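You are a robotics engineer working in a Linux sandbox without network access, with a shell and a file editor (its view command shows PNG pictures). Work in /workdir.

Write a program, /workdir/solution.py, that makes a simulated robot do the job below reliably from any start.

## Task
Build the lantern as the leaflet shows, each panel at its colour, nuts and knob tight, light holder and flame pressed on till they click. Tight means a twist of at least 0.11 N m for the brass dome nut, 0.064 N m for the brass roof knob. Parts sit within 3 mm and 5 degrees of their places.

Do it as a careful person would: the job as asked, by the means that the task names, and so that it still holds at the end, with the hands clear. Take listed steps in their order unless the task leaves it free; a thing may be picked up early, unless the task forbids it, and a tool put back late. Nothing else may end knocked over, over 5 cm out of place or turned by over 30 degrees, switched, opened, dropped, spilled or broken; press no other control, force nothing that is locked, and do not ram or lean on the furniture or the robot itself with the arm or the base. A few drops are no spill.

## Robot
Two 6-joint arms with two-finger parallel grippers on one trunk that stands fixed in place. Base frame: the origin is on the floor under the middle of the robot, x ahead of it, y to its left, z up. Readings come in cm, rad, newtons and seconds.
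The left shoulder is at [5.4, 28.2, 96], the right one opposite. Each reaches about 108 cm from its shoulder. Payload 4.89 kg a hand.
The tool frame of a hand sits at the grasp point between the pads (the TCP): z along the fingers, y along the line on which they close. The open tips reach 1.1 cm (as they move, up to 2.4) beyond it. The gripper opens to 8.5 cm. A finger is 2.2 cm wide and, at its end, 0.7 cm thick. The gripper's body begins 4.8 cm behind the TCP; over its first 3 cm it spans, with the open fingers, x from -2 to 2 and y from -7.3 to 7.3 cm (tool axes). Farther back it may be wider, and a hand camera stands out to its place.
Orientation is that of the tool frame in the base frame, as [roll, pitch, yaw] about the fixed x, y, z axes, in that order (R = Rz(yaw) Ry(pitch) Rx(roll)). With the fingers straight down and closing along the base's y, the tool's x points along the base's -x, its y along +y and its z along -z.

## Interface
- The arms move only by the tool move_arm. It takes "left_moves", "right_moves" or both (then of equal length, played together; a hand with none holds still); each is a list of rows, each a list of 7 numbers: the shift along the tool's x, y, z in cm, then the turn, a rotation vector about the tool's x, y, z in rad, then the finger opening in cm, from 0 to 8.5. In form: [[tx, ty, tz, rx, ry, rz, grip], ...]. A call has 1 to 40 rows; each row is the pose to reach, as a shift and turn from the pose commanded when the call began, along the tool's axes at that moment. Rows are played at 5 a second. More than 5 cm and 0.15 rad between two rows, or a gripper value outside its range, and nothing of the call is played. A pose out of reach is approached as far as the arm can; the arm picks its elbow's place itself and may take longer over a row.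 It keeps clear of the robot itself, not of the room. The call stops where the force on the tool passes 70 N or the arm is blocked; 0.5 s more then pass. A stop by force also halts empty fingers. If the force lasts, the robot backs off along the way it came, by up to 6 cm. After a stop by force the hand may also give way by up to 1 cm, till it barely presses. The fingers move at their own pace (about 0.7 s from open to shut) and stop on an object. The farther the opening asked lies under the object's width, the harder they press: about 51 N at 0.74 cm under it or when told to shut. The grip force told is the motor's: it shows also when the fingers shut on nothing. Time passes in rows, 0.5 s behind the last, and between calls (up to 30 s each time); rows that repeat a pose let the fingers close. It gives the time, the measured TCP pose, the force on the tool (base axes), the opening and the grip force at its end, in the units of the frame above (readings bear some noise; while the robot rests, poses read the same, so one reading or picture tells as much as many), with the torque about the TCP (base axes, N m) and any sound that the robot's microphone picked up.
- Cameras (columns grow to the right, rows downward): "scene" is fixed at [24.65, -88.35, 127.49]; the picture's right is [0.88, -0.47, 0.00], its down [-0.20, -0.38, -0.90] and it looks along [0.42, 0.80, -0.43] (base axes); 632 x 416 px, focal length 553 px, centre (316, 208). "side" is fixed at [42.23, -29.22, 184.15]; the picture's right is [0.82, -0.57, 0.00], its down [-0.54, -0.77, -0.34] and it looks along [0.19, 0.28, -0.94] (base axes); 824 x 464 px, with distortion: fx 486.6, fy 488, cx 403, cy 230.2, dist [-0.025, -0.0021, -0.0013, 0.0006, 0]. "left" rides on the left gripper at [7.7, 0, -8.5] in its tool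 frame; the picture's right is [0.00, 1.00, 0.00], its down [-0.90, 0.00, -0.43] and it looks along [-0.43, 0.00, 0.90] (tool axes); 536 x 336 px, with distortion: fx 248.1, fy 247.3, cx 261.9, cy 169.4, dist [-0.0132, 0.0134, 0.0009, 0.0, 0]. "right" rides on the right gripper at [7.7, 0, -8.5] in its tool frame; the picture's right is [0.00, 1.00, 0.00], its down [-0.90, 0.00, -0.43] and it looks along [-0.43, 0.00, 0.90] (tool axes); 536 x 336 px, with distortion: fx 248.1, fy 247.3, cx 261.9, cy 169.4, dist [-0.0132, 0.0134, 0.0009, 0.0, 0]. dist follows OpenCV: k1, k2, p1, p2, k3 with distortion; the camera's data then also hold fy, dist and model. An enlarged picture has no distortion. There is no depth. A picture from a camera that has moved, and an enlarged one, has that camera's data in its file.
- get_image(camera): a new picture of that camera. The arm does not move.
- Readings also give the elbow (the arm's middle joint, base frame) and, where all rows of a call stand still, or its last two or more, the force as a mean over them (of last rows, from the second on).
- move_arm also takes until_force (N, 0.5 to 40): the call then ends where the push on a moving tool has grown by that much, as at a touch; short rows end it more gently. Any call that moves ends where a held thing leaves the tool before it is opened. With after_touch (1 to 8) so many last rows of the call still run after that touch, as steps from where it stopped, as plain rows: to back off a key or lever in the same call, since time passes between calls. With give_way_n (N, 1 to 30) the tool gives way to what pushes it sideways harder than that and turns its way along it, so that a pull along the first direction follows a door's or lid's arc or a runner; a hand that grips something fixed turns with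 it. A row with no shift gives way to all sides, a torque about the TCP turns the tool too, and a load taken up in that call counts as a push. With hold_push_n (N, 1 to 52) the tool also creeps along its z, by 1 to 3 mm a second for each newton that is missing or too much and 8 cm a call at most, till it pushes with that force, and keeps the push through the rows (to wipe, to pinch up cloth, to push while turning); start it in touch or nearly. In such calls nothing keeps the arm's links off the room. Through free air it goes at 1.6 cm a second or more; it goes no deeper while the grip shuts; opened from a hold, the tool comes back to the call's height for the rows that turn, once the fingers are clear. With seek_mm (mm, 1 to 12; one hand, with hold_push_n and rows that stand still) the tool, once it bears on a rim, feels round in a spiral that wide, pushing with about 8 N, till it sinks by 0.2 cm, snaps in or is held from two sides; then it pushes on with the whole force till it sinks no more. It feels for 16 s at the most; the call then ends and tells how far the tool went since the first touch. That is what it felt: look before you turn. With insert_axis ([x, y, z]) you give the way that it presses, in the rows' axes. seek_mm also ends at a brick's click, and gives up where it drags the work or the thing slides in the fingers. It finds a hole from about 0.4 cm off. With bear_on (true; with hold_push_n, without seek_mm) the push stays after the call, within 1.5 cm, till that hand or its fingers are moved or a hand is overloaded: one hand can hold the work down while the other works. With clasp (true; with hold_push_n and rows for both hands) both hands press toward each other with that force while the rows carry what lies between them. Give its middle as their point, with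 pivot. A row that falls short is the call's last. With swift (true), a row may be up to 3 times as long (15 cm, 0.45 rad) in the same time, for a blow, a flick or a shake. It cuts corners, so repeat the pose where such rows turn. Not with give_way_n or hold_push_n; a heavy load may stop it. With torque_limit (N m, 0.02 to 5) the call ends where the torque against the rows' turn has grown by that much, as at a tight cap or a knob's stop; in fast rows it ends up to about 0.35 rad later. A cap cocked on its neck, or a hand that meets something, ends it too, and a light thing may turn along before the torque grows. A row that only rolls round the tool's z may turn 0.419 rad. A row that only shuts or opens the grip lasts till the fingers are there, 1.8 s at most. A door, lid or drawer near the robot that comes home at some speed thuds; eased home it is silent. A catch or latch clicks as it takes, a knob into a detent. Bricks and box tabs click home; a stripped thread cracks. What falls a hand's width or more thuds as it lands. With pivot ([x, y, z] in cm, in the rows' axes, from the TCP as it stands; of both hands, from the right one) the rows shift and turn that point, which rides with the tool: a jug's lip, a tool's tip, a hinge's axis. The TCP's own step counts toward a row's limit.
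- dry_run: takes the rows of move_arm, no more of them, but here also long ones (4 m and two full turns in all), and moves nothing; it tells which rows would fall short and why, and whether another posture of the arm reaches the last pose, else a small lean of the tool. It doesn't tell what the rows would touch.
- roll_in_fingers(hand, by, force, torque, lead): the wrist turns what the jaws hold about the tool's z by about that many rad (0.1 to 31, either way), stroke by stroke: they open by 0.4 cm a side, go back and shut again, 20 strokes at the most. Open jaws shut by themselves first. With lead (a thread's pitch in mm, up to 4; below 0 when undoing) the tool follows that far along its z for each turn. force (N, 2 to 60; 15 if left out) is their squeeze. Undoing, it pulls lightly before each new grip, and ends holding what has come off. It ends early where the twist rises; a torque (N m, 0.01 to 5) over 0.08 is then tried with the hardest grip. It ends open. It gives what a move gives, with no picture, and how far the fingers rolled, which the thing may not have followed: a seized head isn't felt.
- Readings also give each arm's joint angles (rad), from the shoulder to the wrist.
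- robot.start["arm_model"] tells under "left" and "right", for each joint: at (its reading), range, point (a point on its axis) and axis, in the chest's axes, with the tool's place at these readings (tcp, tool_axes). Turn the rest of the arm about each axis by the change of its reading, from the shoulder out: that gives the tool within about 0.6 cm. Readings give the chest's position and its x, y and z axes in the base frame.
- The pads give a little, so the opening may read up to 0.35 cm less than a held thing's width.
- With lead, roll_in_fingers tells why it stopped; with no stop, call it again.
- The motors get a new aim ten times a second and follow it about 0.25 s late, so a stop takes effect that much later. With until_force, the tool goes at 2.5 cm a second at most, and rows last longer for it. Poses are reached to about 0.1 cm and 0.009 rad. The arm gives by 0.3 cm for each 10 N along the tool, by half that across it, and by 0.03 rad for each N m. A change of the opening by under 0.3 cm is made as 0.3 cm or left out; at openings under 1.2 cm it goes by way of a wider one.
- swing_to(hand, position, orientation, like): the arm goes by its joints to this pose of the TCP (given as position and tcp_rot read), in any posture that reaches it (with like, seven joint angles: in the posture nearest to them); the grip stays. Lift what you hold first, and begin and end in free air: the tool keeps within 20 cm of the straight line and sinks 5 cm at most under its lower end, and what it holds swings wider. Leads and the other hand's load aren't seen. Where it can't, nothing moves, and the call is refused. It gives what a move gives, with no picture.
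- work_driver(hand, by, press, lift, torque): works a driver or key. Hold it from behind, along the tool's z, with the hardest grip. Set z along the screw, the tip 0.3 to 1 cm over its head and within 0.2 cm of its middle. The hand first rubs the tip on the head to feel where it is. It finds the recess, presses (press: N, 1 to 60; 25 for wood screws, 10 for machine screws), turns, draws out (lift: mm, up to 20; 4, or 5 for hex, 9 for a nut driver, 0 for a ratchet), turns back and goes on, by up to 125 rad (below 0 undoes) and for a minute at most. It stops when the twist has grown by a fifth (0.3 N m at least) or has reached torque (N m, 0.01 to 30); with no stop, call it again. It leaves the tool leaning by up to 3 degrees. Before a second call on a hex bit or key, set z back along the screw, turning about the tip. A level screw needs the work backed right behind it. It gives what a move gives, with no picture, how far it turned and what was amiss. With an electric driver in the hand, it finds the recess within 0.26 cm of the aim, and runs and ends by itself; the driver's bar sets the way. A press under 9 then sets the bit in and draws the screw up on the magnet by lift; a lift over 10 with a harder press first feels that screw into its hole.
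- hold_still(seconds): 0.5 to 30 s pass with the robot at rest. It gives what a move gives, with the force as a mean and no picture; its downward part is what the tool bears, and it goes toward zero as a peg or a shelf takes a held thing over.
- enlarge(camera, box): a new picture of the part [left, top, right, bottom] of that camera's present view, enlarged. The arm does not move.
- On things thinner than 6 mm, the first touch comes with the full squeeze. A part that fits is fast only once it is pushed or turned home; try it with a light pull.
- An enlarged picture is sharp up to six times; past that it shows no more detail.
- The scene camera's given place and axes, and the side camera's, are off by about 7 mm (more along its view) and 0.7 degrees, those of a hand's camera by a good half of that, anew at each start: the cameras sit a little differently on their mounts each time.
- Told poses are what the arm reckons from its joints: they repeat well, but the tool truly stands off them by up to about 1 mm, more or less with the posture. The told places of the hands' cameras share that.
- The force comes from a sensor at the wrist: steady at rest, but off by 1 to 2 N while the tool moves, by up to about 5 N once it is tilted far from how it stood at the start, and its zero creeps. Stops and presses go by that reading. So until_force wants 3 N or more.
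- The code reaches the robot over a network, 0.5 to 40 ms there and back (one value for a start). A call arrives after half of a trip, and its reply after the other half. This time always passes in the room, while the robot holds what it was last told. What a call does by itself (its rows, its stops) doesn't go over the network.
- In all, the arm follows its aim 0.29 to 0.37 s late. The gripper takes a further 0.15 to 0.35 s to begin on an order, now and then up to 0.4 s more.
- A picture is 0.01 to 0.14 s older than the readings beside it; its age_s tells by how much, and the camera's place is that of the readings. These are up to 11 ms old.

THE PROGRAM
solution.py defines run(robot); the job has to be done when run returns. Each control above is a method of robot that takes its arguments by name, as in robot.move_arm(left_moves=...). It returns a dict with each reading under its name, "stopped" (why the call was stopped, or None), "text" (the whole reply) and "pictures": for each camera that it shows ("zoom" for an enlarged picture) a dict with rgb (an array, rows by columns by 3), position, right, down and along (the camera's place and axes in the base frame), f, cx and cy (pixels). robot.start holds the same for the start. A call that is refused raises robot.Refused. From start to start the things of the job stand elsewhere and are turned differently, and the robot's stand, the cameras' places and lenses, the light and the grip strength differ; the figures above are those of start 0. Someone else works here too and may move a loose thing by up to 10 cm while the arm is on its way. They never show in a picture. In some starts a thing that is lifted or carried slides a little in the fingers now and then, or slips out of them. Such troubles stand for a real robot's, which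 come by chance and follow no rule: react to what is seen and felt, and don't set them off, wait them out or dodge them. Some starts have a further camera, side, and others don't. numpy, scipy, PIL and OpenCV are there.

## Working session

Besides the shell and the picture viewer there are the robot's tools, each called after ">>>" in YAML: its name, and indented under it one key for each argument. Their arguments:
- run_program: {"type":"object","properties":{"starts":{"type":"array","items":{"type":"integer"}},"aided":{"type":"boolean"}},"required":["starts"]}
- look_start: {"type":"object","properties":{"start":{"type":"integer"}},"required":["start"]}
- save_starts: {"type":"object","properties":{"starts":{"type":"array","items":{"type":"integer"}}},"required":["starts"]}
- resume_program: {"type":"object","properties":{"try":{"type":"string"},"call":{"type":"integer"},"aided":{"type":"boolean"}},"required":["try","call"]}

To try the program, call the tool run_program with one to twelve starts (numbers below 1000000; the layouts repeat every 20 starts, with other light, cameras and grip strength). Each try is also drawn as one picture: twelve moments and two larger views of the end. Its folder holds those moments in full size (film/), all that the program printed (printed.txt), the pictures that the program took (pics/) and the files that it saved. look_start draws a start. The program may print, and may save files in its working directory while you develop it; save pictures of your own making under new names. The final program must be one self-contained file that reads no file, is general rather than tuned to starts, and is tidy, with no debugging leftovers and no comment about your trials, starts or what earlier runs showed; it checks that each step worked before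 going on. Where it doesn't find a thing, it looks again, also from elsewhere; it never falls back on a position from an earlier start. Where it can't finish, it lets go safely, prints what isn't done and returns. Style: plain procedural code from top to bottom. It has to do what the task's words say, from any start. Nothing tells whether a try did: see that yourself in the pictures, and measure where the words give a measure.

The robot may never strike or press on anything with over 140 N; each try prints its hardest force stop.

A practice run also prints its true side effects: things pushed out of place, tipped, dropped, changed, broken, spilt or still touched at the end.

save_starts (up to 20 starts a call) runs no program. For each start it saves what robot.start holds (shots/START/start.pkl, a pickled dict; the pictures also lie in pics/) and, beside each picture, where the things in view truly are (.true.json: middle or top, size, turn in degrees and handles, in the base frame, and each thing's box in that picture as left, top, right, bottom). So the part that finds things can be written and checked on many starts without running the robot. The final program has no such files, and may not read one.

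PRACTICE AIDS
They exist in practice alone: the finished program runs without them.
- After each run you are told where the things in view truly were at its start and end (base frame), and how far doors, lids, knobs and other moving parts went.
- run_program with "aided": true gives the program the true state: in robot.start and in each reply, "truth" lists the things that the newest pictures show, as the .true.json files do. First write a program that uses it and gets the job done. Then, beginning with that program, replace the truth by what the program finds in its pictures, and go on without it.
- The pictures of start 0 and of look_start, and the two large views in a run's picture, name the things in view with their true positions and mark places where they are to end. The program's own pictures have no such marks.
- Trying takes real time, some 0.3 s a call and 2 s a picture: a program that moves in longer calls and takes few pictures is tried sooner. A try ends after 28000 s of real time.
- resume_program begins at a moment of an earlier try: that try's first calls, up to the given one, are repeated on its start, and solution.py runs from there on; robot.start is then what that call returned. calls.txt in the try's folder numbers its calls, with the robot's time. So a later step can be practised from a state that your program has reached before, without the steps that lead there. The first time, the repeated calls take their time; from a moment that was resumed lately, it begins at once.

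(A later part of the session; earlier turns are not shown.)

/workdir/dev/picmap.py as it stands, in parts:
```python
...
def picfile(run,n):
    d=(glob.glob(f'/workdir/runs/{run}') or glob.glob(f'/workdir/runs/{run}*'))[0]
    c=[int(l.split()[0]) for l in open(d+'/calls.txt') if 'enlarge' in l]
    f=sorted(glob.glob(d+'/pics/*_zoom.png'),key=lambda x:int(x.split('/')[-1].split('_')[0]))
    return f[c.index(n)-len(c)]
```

View /tmp/f111.png

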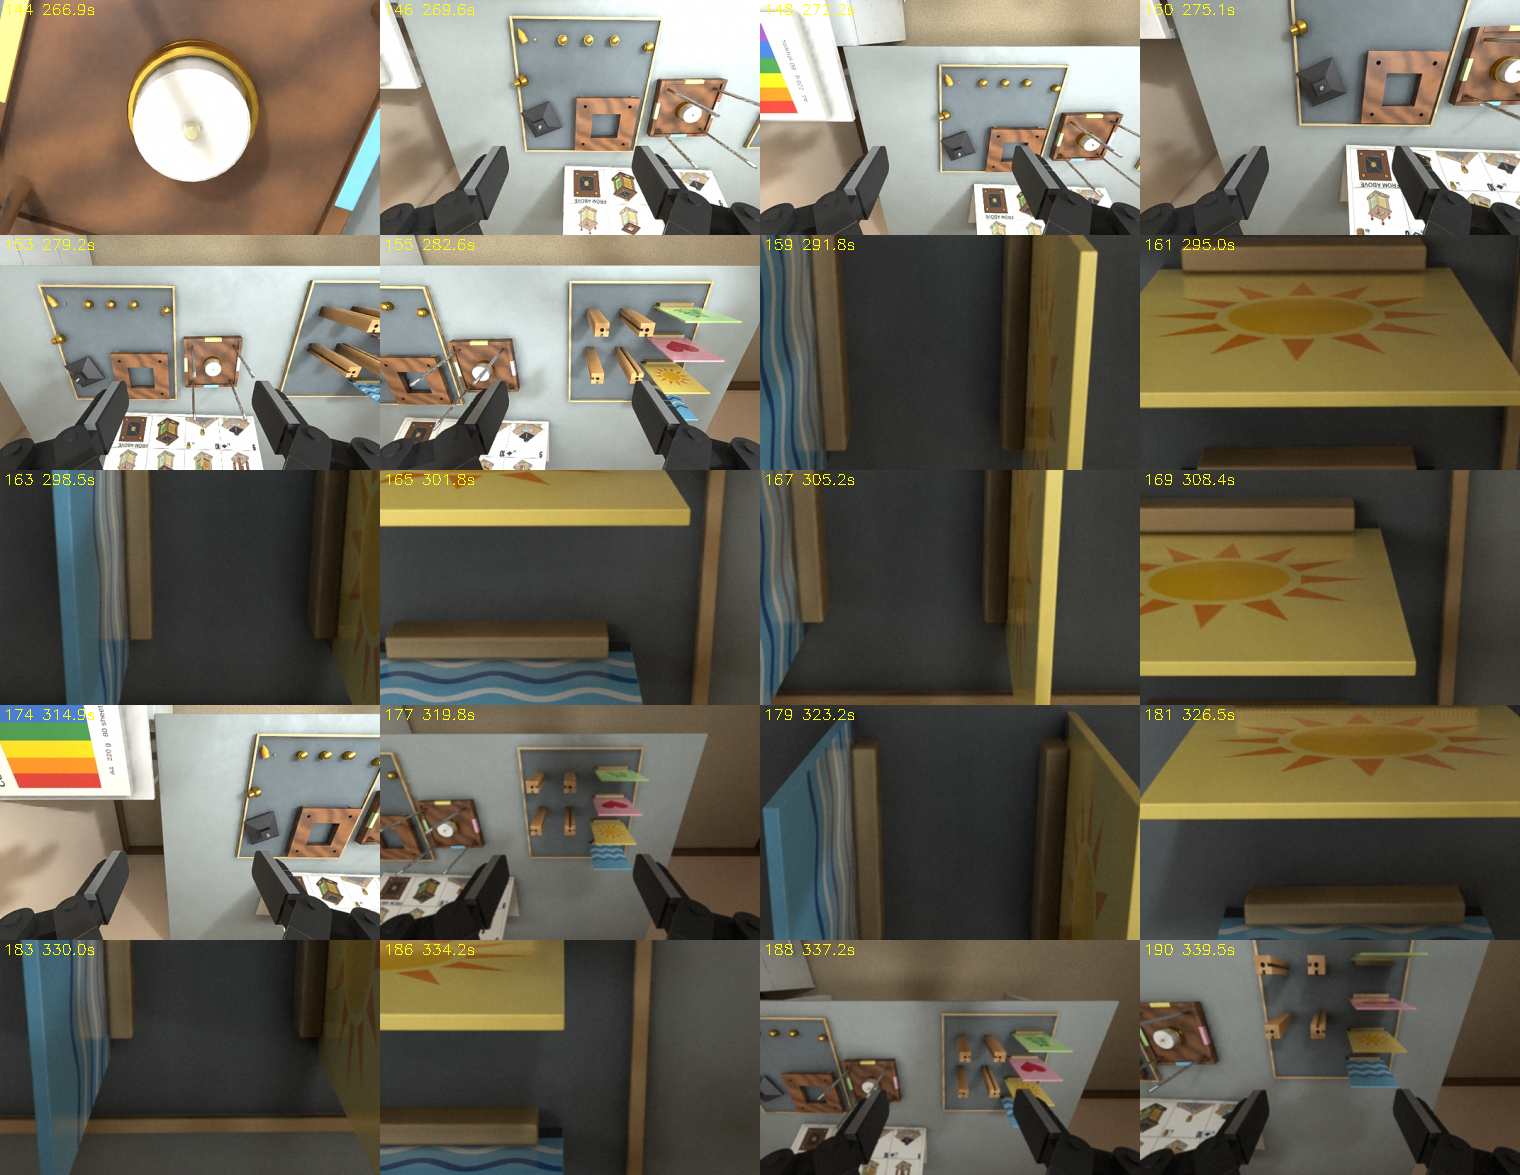

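```bash
cd /workdir; sed -n 1828,2093p solution.py
```

```text
def leave(kind, T):
    let_go('right')
    if not is_there(kind, T):
        raise Trouble('the %s does not sit at its place' % kind)


def press(T, width, pushes, turns=4):
    """Presses on the point T with the fingertips, harder and harder, till it clicks. Returns how far above T they end."""
    G = handiest([P @ tips_at((0, 0, 0), 0, 0, width) for P in all_round(T, turns)], width)
    travel('right', raised(G, 4.0), grip=width)
    settle('right', raised(G, 4.0))
    touched = lower('right', S['aim', 'right'][2, 3] - G[2, 3] + 0.6, 5.0, 0.2) > 0.2
    for push in pushes:
        if touched and tcp('right')[2, 3] - G[2, 3] > -1.4 and not S['clicked']:
            yielding = frame(0.015 * force('right') * (1, 1, 0)) @ S['aim', 'right']
            play('right', [yielding] * 10, hold_push_n=push)
    high = tcp('right')[2, 3] - G[2, 3]
    ease('right')
    if width:
        set_fingers('right', 1.6)       # lest they hold what has come between them
    go('right', raised(S['aim', 'right'], 2.0))
    return high


def click_home(kind, T, top, width):
    if not S['clicked']:
        press(raised(T, top), width, (12, 22, 32, 42, 50))
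    if not (S['clicked'] and is_there(kind, T)):
        raise Trouble('the %s does not click home' % kind)
    record(kind, T)


def put_holder():
    if not (S['clicked'] or is_there('holder', on_base(BASE_FLOOR + 0.1))):
        find_lantern()
        goals = all_round(on_base(2.8), 24)
        fetch('holder', goals)
        enter(hover(goals), 0.75, 10.0)
        lower('right', 0.8, 4.0, 0.15)
        let_go('right')
    click_home('holder', on_base(BASE_FLOOR), 0.5, 1.3)


def draw_near():
    """Slides the lantern, by the holder, as far as it takes for the right hand to reach over all four rods."""
    tops = [down(on_base(ROD_TOP + 13.5, c)[:3, 3]) for c in CORNERS]
    way = next((d for d in np.arange(0, 9, 0.5) if all(posture('right', frame((-d, 0, 0)) @ T)[0] > 0.7 for T in tops)), 9)
    if way > 0.5:
        width, height = GRIPS['holder']
        G = handiest([on_base(BASE_FLOOR) @ tips_at(height * UP, a, 0, width) for a in SIDES.values()], width + 1.2)
        travel('right', raised(G, 2.0), grip=width + 1.2)
        if lower('right', 2.0) > 0.3:
            raise Trouble('something is in the way of the fingers at the holder')
        set_fingers('right', 0.0)
        go('right', frame((-way, 0, 0)) @ S['aim', 'right'], step=0.4)
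        S['base'] = frame((-way, 0, 0)) @ S['base']
        set_fingers('right', width + 1.2)
        find_lantern()


def put_light():
    if not is_there('light', on_base(2.3)):
        goals = all_round(raised(flatten(*refined(('holder', on_base(BASE_FLOOR)))), 1.8), 24)
        fetch('light', goals)
        enter(hover(goals), 0.95)
        lower('right', 0.9, 4.0, 0.15)
        leave('light', on_base(2.3))
    record('light', on_base(2.3))


def put_flame():
    T = flatten(*refined(('light', on_base(2.3))))
    if not (S['clicked'] or is_there('flame', on_base(4.85))):
        goals = all_round(raised(T, 3.45), 24)
        fetch('flame', goals)
        enter(hover(goals), 0.85, 10.0)
        lower('right', 0.7, 4.0, 0.15)
        let_go('right')
    click_home('flame', frame(vec(*T[:2, 3], on_base(4.68)[2, 3]), S['base'][:3, :3]), 2.05, 0.7)


def put_post(a):
    if not is_there('post', post_place(a)):
        goals = [frame(rod_tops([rz(a) @ (-5, 5, 0)])[0] + 0.4 * UP, post_place(a)[:3, :3])]
        fetch('post', goals)
        enter(hover(goals), 1.2)
        seat(post_place(a), 0.05)
        leave('post', post_place(a))
    record('post', post_place(a))


def grooves(hand, a):
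    """The poses of a panel just over the grooves on the side that faces a. Each hand measures them for itself."""
    posts = refined(('post', post_place(a - QUARTER)), ('post', post_place(a + np.pi)), hand=hand)
    ends = apply(posts[0], (0.85, 0, POST_HEIGHT)), apply(posts[1], (0, -0.85, POST_HEIGHT))
    return all_round(frame((ends[0] + ends[1]) / 2 + 0.4 * UP, rz(bearing(ends[0] - ends[1]) - QUARTER)), 2)


def put_panel(colour):
    a = SIDES[colour]
    place = on_base(BASE_FLOOR, 5 * level(a), a)
    if not was_left_at(place):
        hands = [carrier()] if carrier() else [hand for hand in ('right', 'left') if posture(hand, down(place[:3, 3] + 20 * UP))[0] > -10]
        goals = {hand: grooves(hand, a) for hand in hands}
        fetch(colour, goals[hands[0]])
        enter(hover(goals.get(carrier()) or grooves(carrier(), a)), 1.2)
        seat(place)
        let_go(carrier())
    elif not is_there(colour, place, 0.6):
        S['last'] = frame(4.5 * level(bearing(place[:3, 0]))) @ place
        raise Trouble('the %s panel is not in its grooves' % colour)
    if abs(press(raised(place, PANEL_HEIGHT), 0.0, (10,), 2)) > 0.33:
        S['last'] = frame(4.5 * level(bearing(place[:3, 0]))) @ place
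        raise Trouble('the %s panel does not sit at its place' % colour)
    record(colour, place)


def square_posts():
    """Turns back any post that the panels have twisted, holding it by the strip of its top that is outside them."""
    for _ in range(3):
        find_lantern()
        posts = zip(SIDES.values(), refined(*[('post', post_place(a)) for a in SIDES.values()]))
        twisted = [(a, T) for a, T in posts if abs(wrap(bearing(T[:3, 0]) - bearing(post_place(a)[:3, 0]), QUARTER)) > 0.045]
        if not twisted:
            return
        for a, T in twisted:
            square = frame(T[:3, 3], post_place(a)[:3, :3])
            G = handiest([square @ tips_at((*xy, POST_HEIGHT - 1.0), yaw + b, 0, 2.2)
                          for xy, yaw in (((0, 1.55), QUARTER), ((-1.55, 0), 0)) for b in (0, np.pi)], 3.0)
            travel('right', raised(G, 3.5), grip=3.0)
            settle('right', raised(G, 3.5))
            if lower('right', 3.5) < 0.3:
                set_fingers('right', 2.0)
                set_fingers('right', 3.0)


def put_frame():
    if not is_there('frame', on_base(POST_TOP)):
        tops = np.array(rod_tops(CORNERS))
        arms = (tops - tops.mean(0)) @ (1, 1j, 0) / (np.array(CORNERS) @ (1, 1j, 0))
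        goals = all_round(frame(tops.mean(0) + 0.4 * UP, rz(np.angle(arms.mean()))), 4)
        fetch('frame', goals)
        enter(hover(goals), 1.2)
        seat(on_base(POST_TOP))
        leave('frame', on_base(POST_TOP))
    record('frame', on_base(POST_TOP))


def screw_on(kind, T, top, torque):
    """Sets a nut or knob on the thread that ends at top, and turns it down to T until it is tight."""
    width, height = GRIPS[kind]
    seated = frame(vec(*top[:2], T[2, 3])) @ tips_at((height + 0.05) * UP, 0, 0, width)
    if is_there(kind, raised(T, 0.25), 0.5):
        G = handiest([shifted(seated, (0, 0, 0.25, 0, 0, a)) for a in np.arange(12) * np.pi / 6], width + 1.2)
        travel('right', raised(G, 2.5), grip=width + 1.2)
        lower('right', 2.5)
    else:
        goals = all_round(frame(top + 0.4 * UP), 12)
        fetch(kind, goals)
        settle('right', hover(goals))
        lower('right', 1.6, 3.0, 0.1)
        part_with('right')
    for _ in range(7):
        before = tcp('right')
        reply = note(S['robot'].roll_in_fingers(hand='right', by=13, force=15, torque=torque, lead=0.8))
        S['aim', 'right'], S['grip', 'right'] = tcp('right'), opening('right')
        if reply['stopped']:
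            break
        lower('right', tcp('right')[2, 3] - max(before[2, 3] - 0.16, seated[2, 3]), 3.0, 0.1)
        settle('right', before)
    if 'torque asked for' not in (reply['stopped'] or '') or not is_there(kind, T):
        raise Trouble('the %s does not go tight' % kind)
    record(kind, T)


def put_nut(corner):
    screw_on('nut', on_base(FRAME_TOP, corner), rod_tops([corner])[0], 0.16)


def put_roof():
    if not is_there('roof', on_base(ROOF_FOOT)):
        goals = all_round(raised(flatten(*refined(('frame', on_base(POST_TOP)))), 1.4), 4)
        fetch('roof', goals)
        enter(hover(goals), 0.95, 5.0)
        seat(on_base(ROOF_FOOT))
        leave('roof', on_base(ROOF_FOOT))
    record('roof', on_base(ROOF_FOOT))


def put_knob():
    screw_on('knob', on_base(ROOF_FOOT + 3.96), refined(('roof', on_base(ROOF_FOOT)))[0][:3, 3] + 4.85 * UP, 0.1)


# ---------------------------------------------------------------- the job

def back_off():
    """Opens empty fingers and lifts the hands. If both are empty, the lantern is measured anew, as it may have been pushed."""
    for hand in ('right', 'left'):
        if not S['held', hand] and S['grip', hand] < opening(hand) + 0.1:
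            let_go(hand)
        try:
            go(hand, above(hand, S['aim', hand]))
        except Trouble:
            if 'at its end' not in S['now']['text'] or tcp(hand)[2, 3] < skyline():
                raise
            unwind(hand)
    if 'leaflet' in S and not carrier():
        find_lantern()


def persist(step, *arguments):
    """Does a step. When it goes wrong, the hands back off and it begins again from where things now are."""
    S.update(last=None, tried=[], clicked=False)
    troubles = []
    while len(troubles) < 16 and sum('not to be found' in trouble for trouble in troubles) < 2:
        S['attempt'] = len(troubles)
        try:
            if troubles:
                print('Trying again at %d s, as %s.' % (S['now']['time'], troubles[-1]))
                back_off()
            return step(*arguments)
        except (Trouble, S['robot'].Refused) as trouble:
            troubles.append(str(trouble))
    raise Trouble(troubles[-1])


def get_bearings():
    S['base'] = calibrate('right', 'base')
    S['leaflet'] = S['base'][:3, 3] + (14.5, 0, 0)
    take_stock(survey(*lookouts('roof')[0]), ['roof'])
    calibrate('left', 'post', S['base'][2, 3] + TRAY - TABLE)
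    take_stock(survey(*lookouts('post')[0]), ['post', *SIDES])


def stand_clear():
    """Puts down whatever a hand still holds, and takes both hands away from the lantern."""
    if carrier() and S['width', carrier()] > 7:
        hand_over(carrier(), [])
    if carrier():
        set_down(carrier())
    park('left')
    park('right')


JOB = [('finding the base', get_bearings), ('light holder', put_holder), ('drawing the base near', draw_near),
       ('tea light', put_light), ('flame', put_flame),
       *[('post', put_post, a) for a in (-QUARTER, np.pi, 0.0, QUARTER)],
       *[(colour + ' panel', put_panel, colour) for colour in ('blue', 'yellow', 'pink', 'green')],
       ('squaring the posts', square_posts), ('top frame', put_frame),
       *[('nut', put_nut, CORNERS[k]) for k in (0, 3, 1, 2)], ('roof', put_roof), ('knob', put_knob)]


def run(robot):
    begin(robot)
    for number, (_, step, *arguments) in enumerate(JOB):
        try:
            persist(step, *arguments)
        except Trouble as trouble:
            print('Stopped: %s. Not done: %s.' % (trouble, ', '.join(name for name, *_ in JOB[number:])))
            break
    else:
        print('The lantern is built.')
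    try:
        persist(stand_clear)
    except Trouble as trouble:
        print('The hands could not be taken away: %s.' % trouble)
```

```bash
cd /workdir; sed -n 225,330p solution.py; sed -n 545,648p solution.py; sed -n 720,728p solution.py; cat build.sh; ls src dev
```

```text
def begin(robot):
    S.clear()
    S.update(robot=robot, built=[], done=[], things={}, around=[], last=None, tried=[], attempt=0, clicked=False)
    start = note(robot.start)
    for hand in OTHER:
        S['aim', hand], S['grip', hand], S['held', hand] = tcp(hand), 8.5, None
        S['shoulder', hand] = vec(*start['chest position']) + start['arm_model'][hand]['point'][0]
        S['lens', hand] = as_view(hand, start['pictures'][hand])
        S['mount', hand] = inv(tcp(hand)) @ S['lens', hand]['told']
        S['fix', hand] = np.eye(4)


# ---------------------------------------------------------------- pictures and outline fitting

def as_view(camera, picture):
    axes = np.array([picture['right'], picture['down'], picture['along']], float).T
    told = frame(picture['position'], Rotation.from_matrix(axes).as_matrix())
    return {'camera': camera, 'told': told, 'f': picture['f'], 'centre': vec(picture['cx'], picture['cy']) - 0.5,
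            'rgb': np.asarray(picture['rgb'], np.float32)}


def look(hand, target=None, radius=None, past_load=True):
    """A picture from a hand's camera: all of its view, or enlarged to show this radius round the target."""
    lens = S['lens', hand]
    height, width = lens['rgb'].shape[:2]
    window = [0, 0, width, height]
    if target is not None:
        q = apply(inv(tcp(hand) @ S['mount', hand] @ S['fix', hand]), target)
        half = np.clip(radius * lens['f'] / max(q[2], 1.0), height / 12, height / 2) * vec(width / height, 1)
        middle = np.clip(to_pixels(lens, q), half, (width, height) - half)
        window = [int(round(c)) for c in (*(middle - half), *(middle + half))]
    view = as_view(hand, S['robot'].enlarge(camera=hand, box=window)['pictures']['zoom'])
    view['tool'] = view['told'] @ inv(S['mount', hand])
    hiding = finger_shapes(opening(hand))
    if past_load and S['held', hand]:
        kind, H = S['held', hand]
        hiding += [apply(H, piece) for piece in pieces_of(kind)]
    view['fingers'] = [apply(inv(eye(view)) @ view['tool'], piece) for piece in hiding]
    return view


def eye(view):
    """True pose of the camera that took this view."""
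    return view['told'] @ S['fix', view['camera']]


def to_pixels(view, q):
    return q[..., :2] / np.maximum(q[..., 2:], 0.5) * view['f'] + view['centre']


def project(view, p):
    return to_pixels(view, apply(inv(eye(view)), p))


def on_level(view, uv, z):
    """Where the rays through these pixels meet the level plane at height z."""
    E = eye(view)
    xy = (np.asarray(uv, float) - view['centre']) / view['f']
    ray = np.concatenate([xy, np.ones_like(xy[..., :1])], -1) @ E[:3, :3].T
    return E[:3, 3] + ray * ((z - E[2, 3]) / np.minimum(ray[..., 2:], -1e-3))


HUES = {'wood': (44, 14, 0.11), 'orange': (65, 5, 0.3), 'brass': (75, 11, 0.22), 'yellow': (76, 12, 0.15),
        'green': (115, 28, 0.1), 'pink': (-5, 18, 0.1), 'blue': (-155, 35, 0.08)}     # hue, its spread, least strength


def ramp(x, low, high):
    return np.clip((x - low) / (high - low), 0, 1)


def tints(view):
    """Log brightness and two log colour ratios of each pixel."""
    r, g, b = cv2.split(np.log(cv2.GaussianBlur(view['rgb'], (0, 0), 0.8) + 10))
    return cv2.merge([(r + g + b) / 3, r - g, g - b])


def likeness(view, surface):
    """Two pictures: one in which this kind of surface is higher than its surroundings, and where the colour suits it."""
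    if surface not in view:
        light, u, v = cv2.split(tints(view) - S['grey', view['camera']])
        colour = np.hypot(u, v)
        if surface in ('white', 'black'):
            view[surface] = 1.2 * light if surface == 'white' else -2.0 * light - 4 * np.maximum(u + v - 0.2, 0), ramp(colour, 0.3, 0.15)
        else:
            hue, width, faint = HUES[surface]
            off = np.abs(wrap(np.degrees(np.arctan2(v, u)) - hue, 360))
            bright = ramp(light + (2 * u + v) / 3, -0.55, -0.2) if surface == 'orange' else 1.0
            suits = ramp(colour, faint, 2 * faint) * ramp(off, width + min(width, 7), width) * bright
            view[surface] = suits, suits
    return view[surface]


def channel(view, surface):
    """A picture in which the edges of this kind of surface show as steps."""
    if 'edges' not in view:
        r, g, b = cv2.split(cv2.GaussianBlur(view['rgb'], (0, 0), 0.8))
        light = 0.5 * np.log((r + g + b) / 3 + 12)
        warm, gold = (r - b) / (r + b + 16), (g - b) / (g + b + 16)
        view['edges'] = {'black': -light - np.maximum(warm - 0.15, 0), 'hole': -light, 'wood': warm, 'brass': gold, 'orange': gold,
                         'any': cv2.merge([light, warm, gold])}
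    return view['edges'].get(surface, view['edges']['any'])


def sample(image, uv):


# ---------------------------------------------------------------- finding parts in a picture

def paint(shape, polygons):
    mask = np.zeros(shape, np.uint8)
    for uv in polygons:
        cv2.fillConvexPoly(mask, np.round(uv[hull(uv)] * 8).astype(np.int32), 1, shift=3)
    return mask


def seen(view, points):
    """Pixels of these points, and which of them are in the picture and not behind a finger."""
    if 'open' not in view:
        view['open'] = 1 - paint(view['rgb'].shape[:2], [to_pixels(view, piece) for piece in view['fingers']])
        view['open'][[0, -1]] = view['open'][:, [0, -1]] = 0
    uv = project(view, points)
    return uv, sample(view['open'], np.clip(uv, -9, 9999))


def ground(centre, half, grain, z):
    """A level grid of points; columns run along x and rows along y."""
    n = int(half / grain)
    x, y = np.meshgrid(*[c + grain * np.arange(-n, n + 1) for c in centre[:2]])
    return np.dstack([x, y, np.full_like(x, z)])


def table_grey(views):
    """The tints of the bare table, which is the lighter of the common greys in front of the robot."""
    values = []
    for view in views:
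        uv, valid = seen(view, ground((72, view['told'][1, 3]), 16, 0.5, TABLE))
        values.append(sample(tints(view), uv)[valid > 0])
    values = np.concatenate(values)
    tint = np.zeros(2)
    for spread in (0.2, 0.1, 0.06):
        greys = values[np.linalg.norm(values[:, 1:] - tint, axis=1) < spread]
        tint = np.median(greys[:, 1:], 0)
    return np.float32([np.percentile(greys[:, 0], 75), *tint])


def silhouette_scores(view, kind, poses, half):
    """How well the part's silhouette in each of these poses suits the view, for shifts of up to half."""
    grain, lens, centre = GRAIN[kind], eye(view)[:3, 3], middle(kind, poses[0])
    z, n = centre[2], int(half / grain)
    nothing = np.zeros((len(poses), 2 * n + 1, 2 * n + 1), np.float32)

    def flat(piece, T):
        ray = apply(T, piece) - lens
        return (lens[:2] + ray[:, :2] * (z - lens[2]) / np.minimum(ray[:, 2:], -1.0) - centre[:2]) / grain

    extent = np.concatenate([flat(corners_of(kind), T) for T in poses])
    if np.abs(extent).max() > 150:
        return nothing
    low = np.floor(extent.min(0)) - 6
    width, height = (np.ceil(extent.max(0)) + 7 - low).astype(int)
    x, y = np.meshgrid(centre[0] + grain * (low[0] + np.arange(-n, width + n)), centre[1] + grain * (low[1] + np.arange(-n, height + n)))
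    uv, valid = seen(view, np.dstack([x, y, np.full_like(x, z)]))
    valid = valid.astype(np.float32)
    layers = []
    for surface, pieces, _ in MODELS[kind]:
        if surface != 'hole':
            value, suits = (sample(image, uv) for image in likeness(view, surface))
            layers.append((pieces, [valid, valid * value, valid * value ** 2, valid * suits]))
    if layers[0][1][3].sum() * grain ** 2 < 0.15 * size_of(kind) ** 2:
        return nothing

    def means(planes, mask):
        count, *sums = (cv2.matchTemplate(plane, mask.astype(np.float32), cv2.TM_CCORR) for plane in planes)
        return count / max(mask.sum(), 1), *(total / np.maximum(count, 1) for total in sums)

    def score(T, pieces, planes):
        body = paint((height, width), [flat(piece, T) - low for piece in pieces])
        ring = cv2.dilate(body, cv2.getStructuringElement(cv2.MORPH_ELLIPSE, (9, 9))) - body
        (in_view, a, a2, suits), (ring_in_view, b, b2) = means(planes, body), means(planes[:3], ring)
        scatter = np.sqrt(np.maximum(2 * (a2 + b2) - (a + b) ** 2, 0) + 0.3 ** 2)
        return (a - b) / scatter * ramp(suits, 0.1, 0.7) * ramp(np.minimum(in_view, ring_in_view), 0.3, 0.85)

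    return np.array([np.mean([score(T, *layer) for layer in layers], 0) for T in poses], np.float32)


def match(views, kind, rests, p, half):
    """Tries the part in each of these rests, with its middle within half of over p. Returns the best (score, pose) pairs."""
    poses = [frame(p - middle(kind, T) * (1, 1, 0)) @ T for T in rests]
    scores = np.mean([silhouette_scores(view, kind, poses, half) for view in views], 0)
    best, which, n = scores.max(0), scores.argmax(0), len(scores[0]) // 2
    peaks = np.argwhere((best == cv2.dilate(best, np.ones((7, 7), np.uint8))) & (best > 0.25))
    found = [(float(best[i, j]), frame(GRAIN[kind] * vec(j - n, i - n, 0)) @ poses[which[i, j]]) for i, j in peaks]
    return sorted(found, key=lambda f: -f[0])


def detect(view, kind, rests, centre, radius):
    """Where, within radius of centre and on its level, the view seems to show this part; the likeliest first."""
    cell = 8.0 if GRAIN[kind] < 0.25 else 12.0
    cells = ground(centre, radius + cell / 2, cell, centre[2])
    found = [f for c in cells[seen(view, cells)[1] > 0] for f in match([view], kind, rests, c, cell / 2 + 0.5)]
    kept = []
    for score, T in sorted(found, key=lambda f: -f[0]):
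        if all(norm(middle(kind, T) - middle(kind, other)) > 10 * GRAIN[kind] for _, other in kept):
            kept.append((score, T))
    return kept


def measure(kind, guess, views, spread, reaches=(0.4, 0.25, 0.15, 0.08, 0.05)):
            return turned_over(colour, T)
    return T


def agreement(kind, T, views):
    """How well the part's silhouette at T is filled with its colour, and free of it around."""
    return float(np.mean([max(0.0, silhouette_scores(view, kind, [T], GRAIN[kind] * 1.1).max()) for view in views]))


#!/bin/bash
# build.sh [dev main file]
cd /workdir; SRC="src/core.py src/motion.py src/vision.py src/parts.py src/detect.py src/handle.py src/steps.py"
if [ -n "$1" ]; then cat $SRC dev/wrap.py $1 > solution.py; else cat $SRC > solution.py; fi
python3 -m py_compile solution.py && (python3 -m pyflakes solution.py 2>/dev/null | head; wc -l solution.py)
dev:
clear.py
d1.py
ed.py
g1.py
g2.py
g3.py
idtest.py
kin.py
lib.py
m1.py
m2.py
m3.py
m4.py
picmap.py
pics.py
plantest.py
pset.py
rests.py
t1.py
t2.py
t_arm.py
t_cal.py
t_inbase.py
t_lean.py
t_n.py
t_nut.py
t_nut2.py
t_nut3.py
t_reach.py
t_reach2.py
wrap.py
x1.py
x2.py
x3.py
x4.py
x5.py
x6.py
x7.py
x8.py
x9.py

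src:
core.py
detect.py
handle.py
motion.py
parts.py
steps.py
vision.py
```

```bash
cd /workdir; cat dev/idtest.py | head -60; cat dev/picmap.py; python3 - <<'E'
import glob,cv2,numpy as np,json
d='runs/034_start111'
c=[int(l.split()[0]) for l in open(d+'/calls.txt') if 'enlarge' in l]
f=sorted(glob.glob(d+'/pics/*_zoom.png'),key=lambda x:int(x.split('/')[-1].split('_')[0]))
m={n:f[i-len(c)] for i,n in enumerate(c)}
print(len(c),len(f))
for n in (146,148,153,174):
    print(n,m[n]); print(open(m[n].replace('.png','.json')).read()[:600] if n==146 else '')
im=cv2.imread(m[146]); print(im.shape)
crop=im[25:85,170:260]
cv2.imwrite('/tmp/c.png',cv2.resize(crop,None,fx=10,fy=10,interpolation=cv2.INTER_NEAREST))
print(im[48:56,198:206,::-1].reshape(-1,3)[::5])
E
```

```text
import os,re,sys,time
os.environ['PARTS']='core motion vision parts detect handle steps'
exec(open('/workdir/dev/lib.py').read())
def cases(run,pat):
    lines=open(f'/workdir/runs/{run}/log.txt').read().split('\n')
    enl=[(int(l.split()[0]),'left' if 'left' in l else 'right') for l in open(f'/workdir/runs/{run}/calls.txt') if 'enlarge' in l]
    for l in lines:
        m=re.match(r'\s*(\d+)\s+\S+\s+examined (%s) q (\S+) \[(.*)\] yaw (\S+) tilt (\S+)'%pat,l)
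        if m:
            c=int(m[1]); cs=[e for e in enl if e[0]<=c][-2:]
            yield c,m[2],float(m[3]),np.array(m[4].split(),float),float(m[5]),float(m[6]),cs
def centre_of(V,z):
    return np.mean([on_level(v,vec(*v['rgb'].shape[1::-1])/2,z) for v in V],0)
if __name__=='__main__':
  for run in sys.argv[2:]:
    ck(run)
    for c,kind,q,p,yaw,tilt,cs in cases(run,sys.argv[1]):
        V=[lv(run,n,'right' if p[1]<12 else 'left') for n,cam in cs]
        g=frame(p,rz(np.radians(yaw))@rot([0,np.radians(tilt),0]))
        if q==0 or True:
            z=lowest(kind,g); 
            m=centre_of(V,z+.8); g=frame((middle(kind,g)*0+m-middle(kind,g))*(1,1,0))@g if q==0 else g
        t=time.time(); q2,T=identify(kind,g,2.2,V)
        if max(q,q2)>.5: print(run[4:],c,kind,'old %.2f t%3.0f'%(q,tilt),'new %.2f t%3.0f'%(q2,np.degrees(np.arccos(T[2,2].clip(-1,1)))),middle(kind,T).round(1),'%.1fs'%(time.time()-t),'<<<' if (q>.9)!=(q2>.9) else '',flush=True)
import glob
def picfile(run,n):
    d=(glob.glob(f'/workdir/runs/{run}') or glob.glob(f'/workdir/runs/{run}*'))[0]
    c=[int(l.split()[0]) for l in open(d+'/calls.txt') if 'enlarge' in l]
    f=sorted(glob.glob(d+'/pics/*_zoom.png'),key=lambda x:int(x.split('/')[-1].split('_')[0]))
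    return f[c.index(n)-len(c)]
184 184
146 runs/034_start111/pics/171_zoom.png
{"position": [56.16, -35.81, 112.58], "right": [-0.0012, 1.0, 0.0053], "down": [0.9021, -0.0012, 0.4316], "along": [0.4316, 0.0053, -0.9021], "f": 243.4, "cx": 264.5, "cy": 167.5, "age_s": 0.031}
148 runs/034_start111/pics/173_zoom.png

153 runs/034_start111/pics/178_zoom.png

174 runs/034_start111/pics/201_zoom.png

(332, 536, 3)
[[255 230  72]
 [252 223 113]
 [255 252 110]
 [134 117  79]
 [255 253 124]
 [255 238 102]
 [251 220 103]
 [255 246 127]
 [249 192  66]
 [255 255 150]
 [255 221  86]
 [254 234 113]
 [255 251 140]]
```

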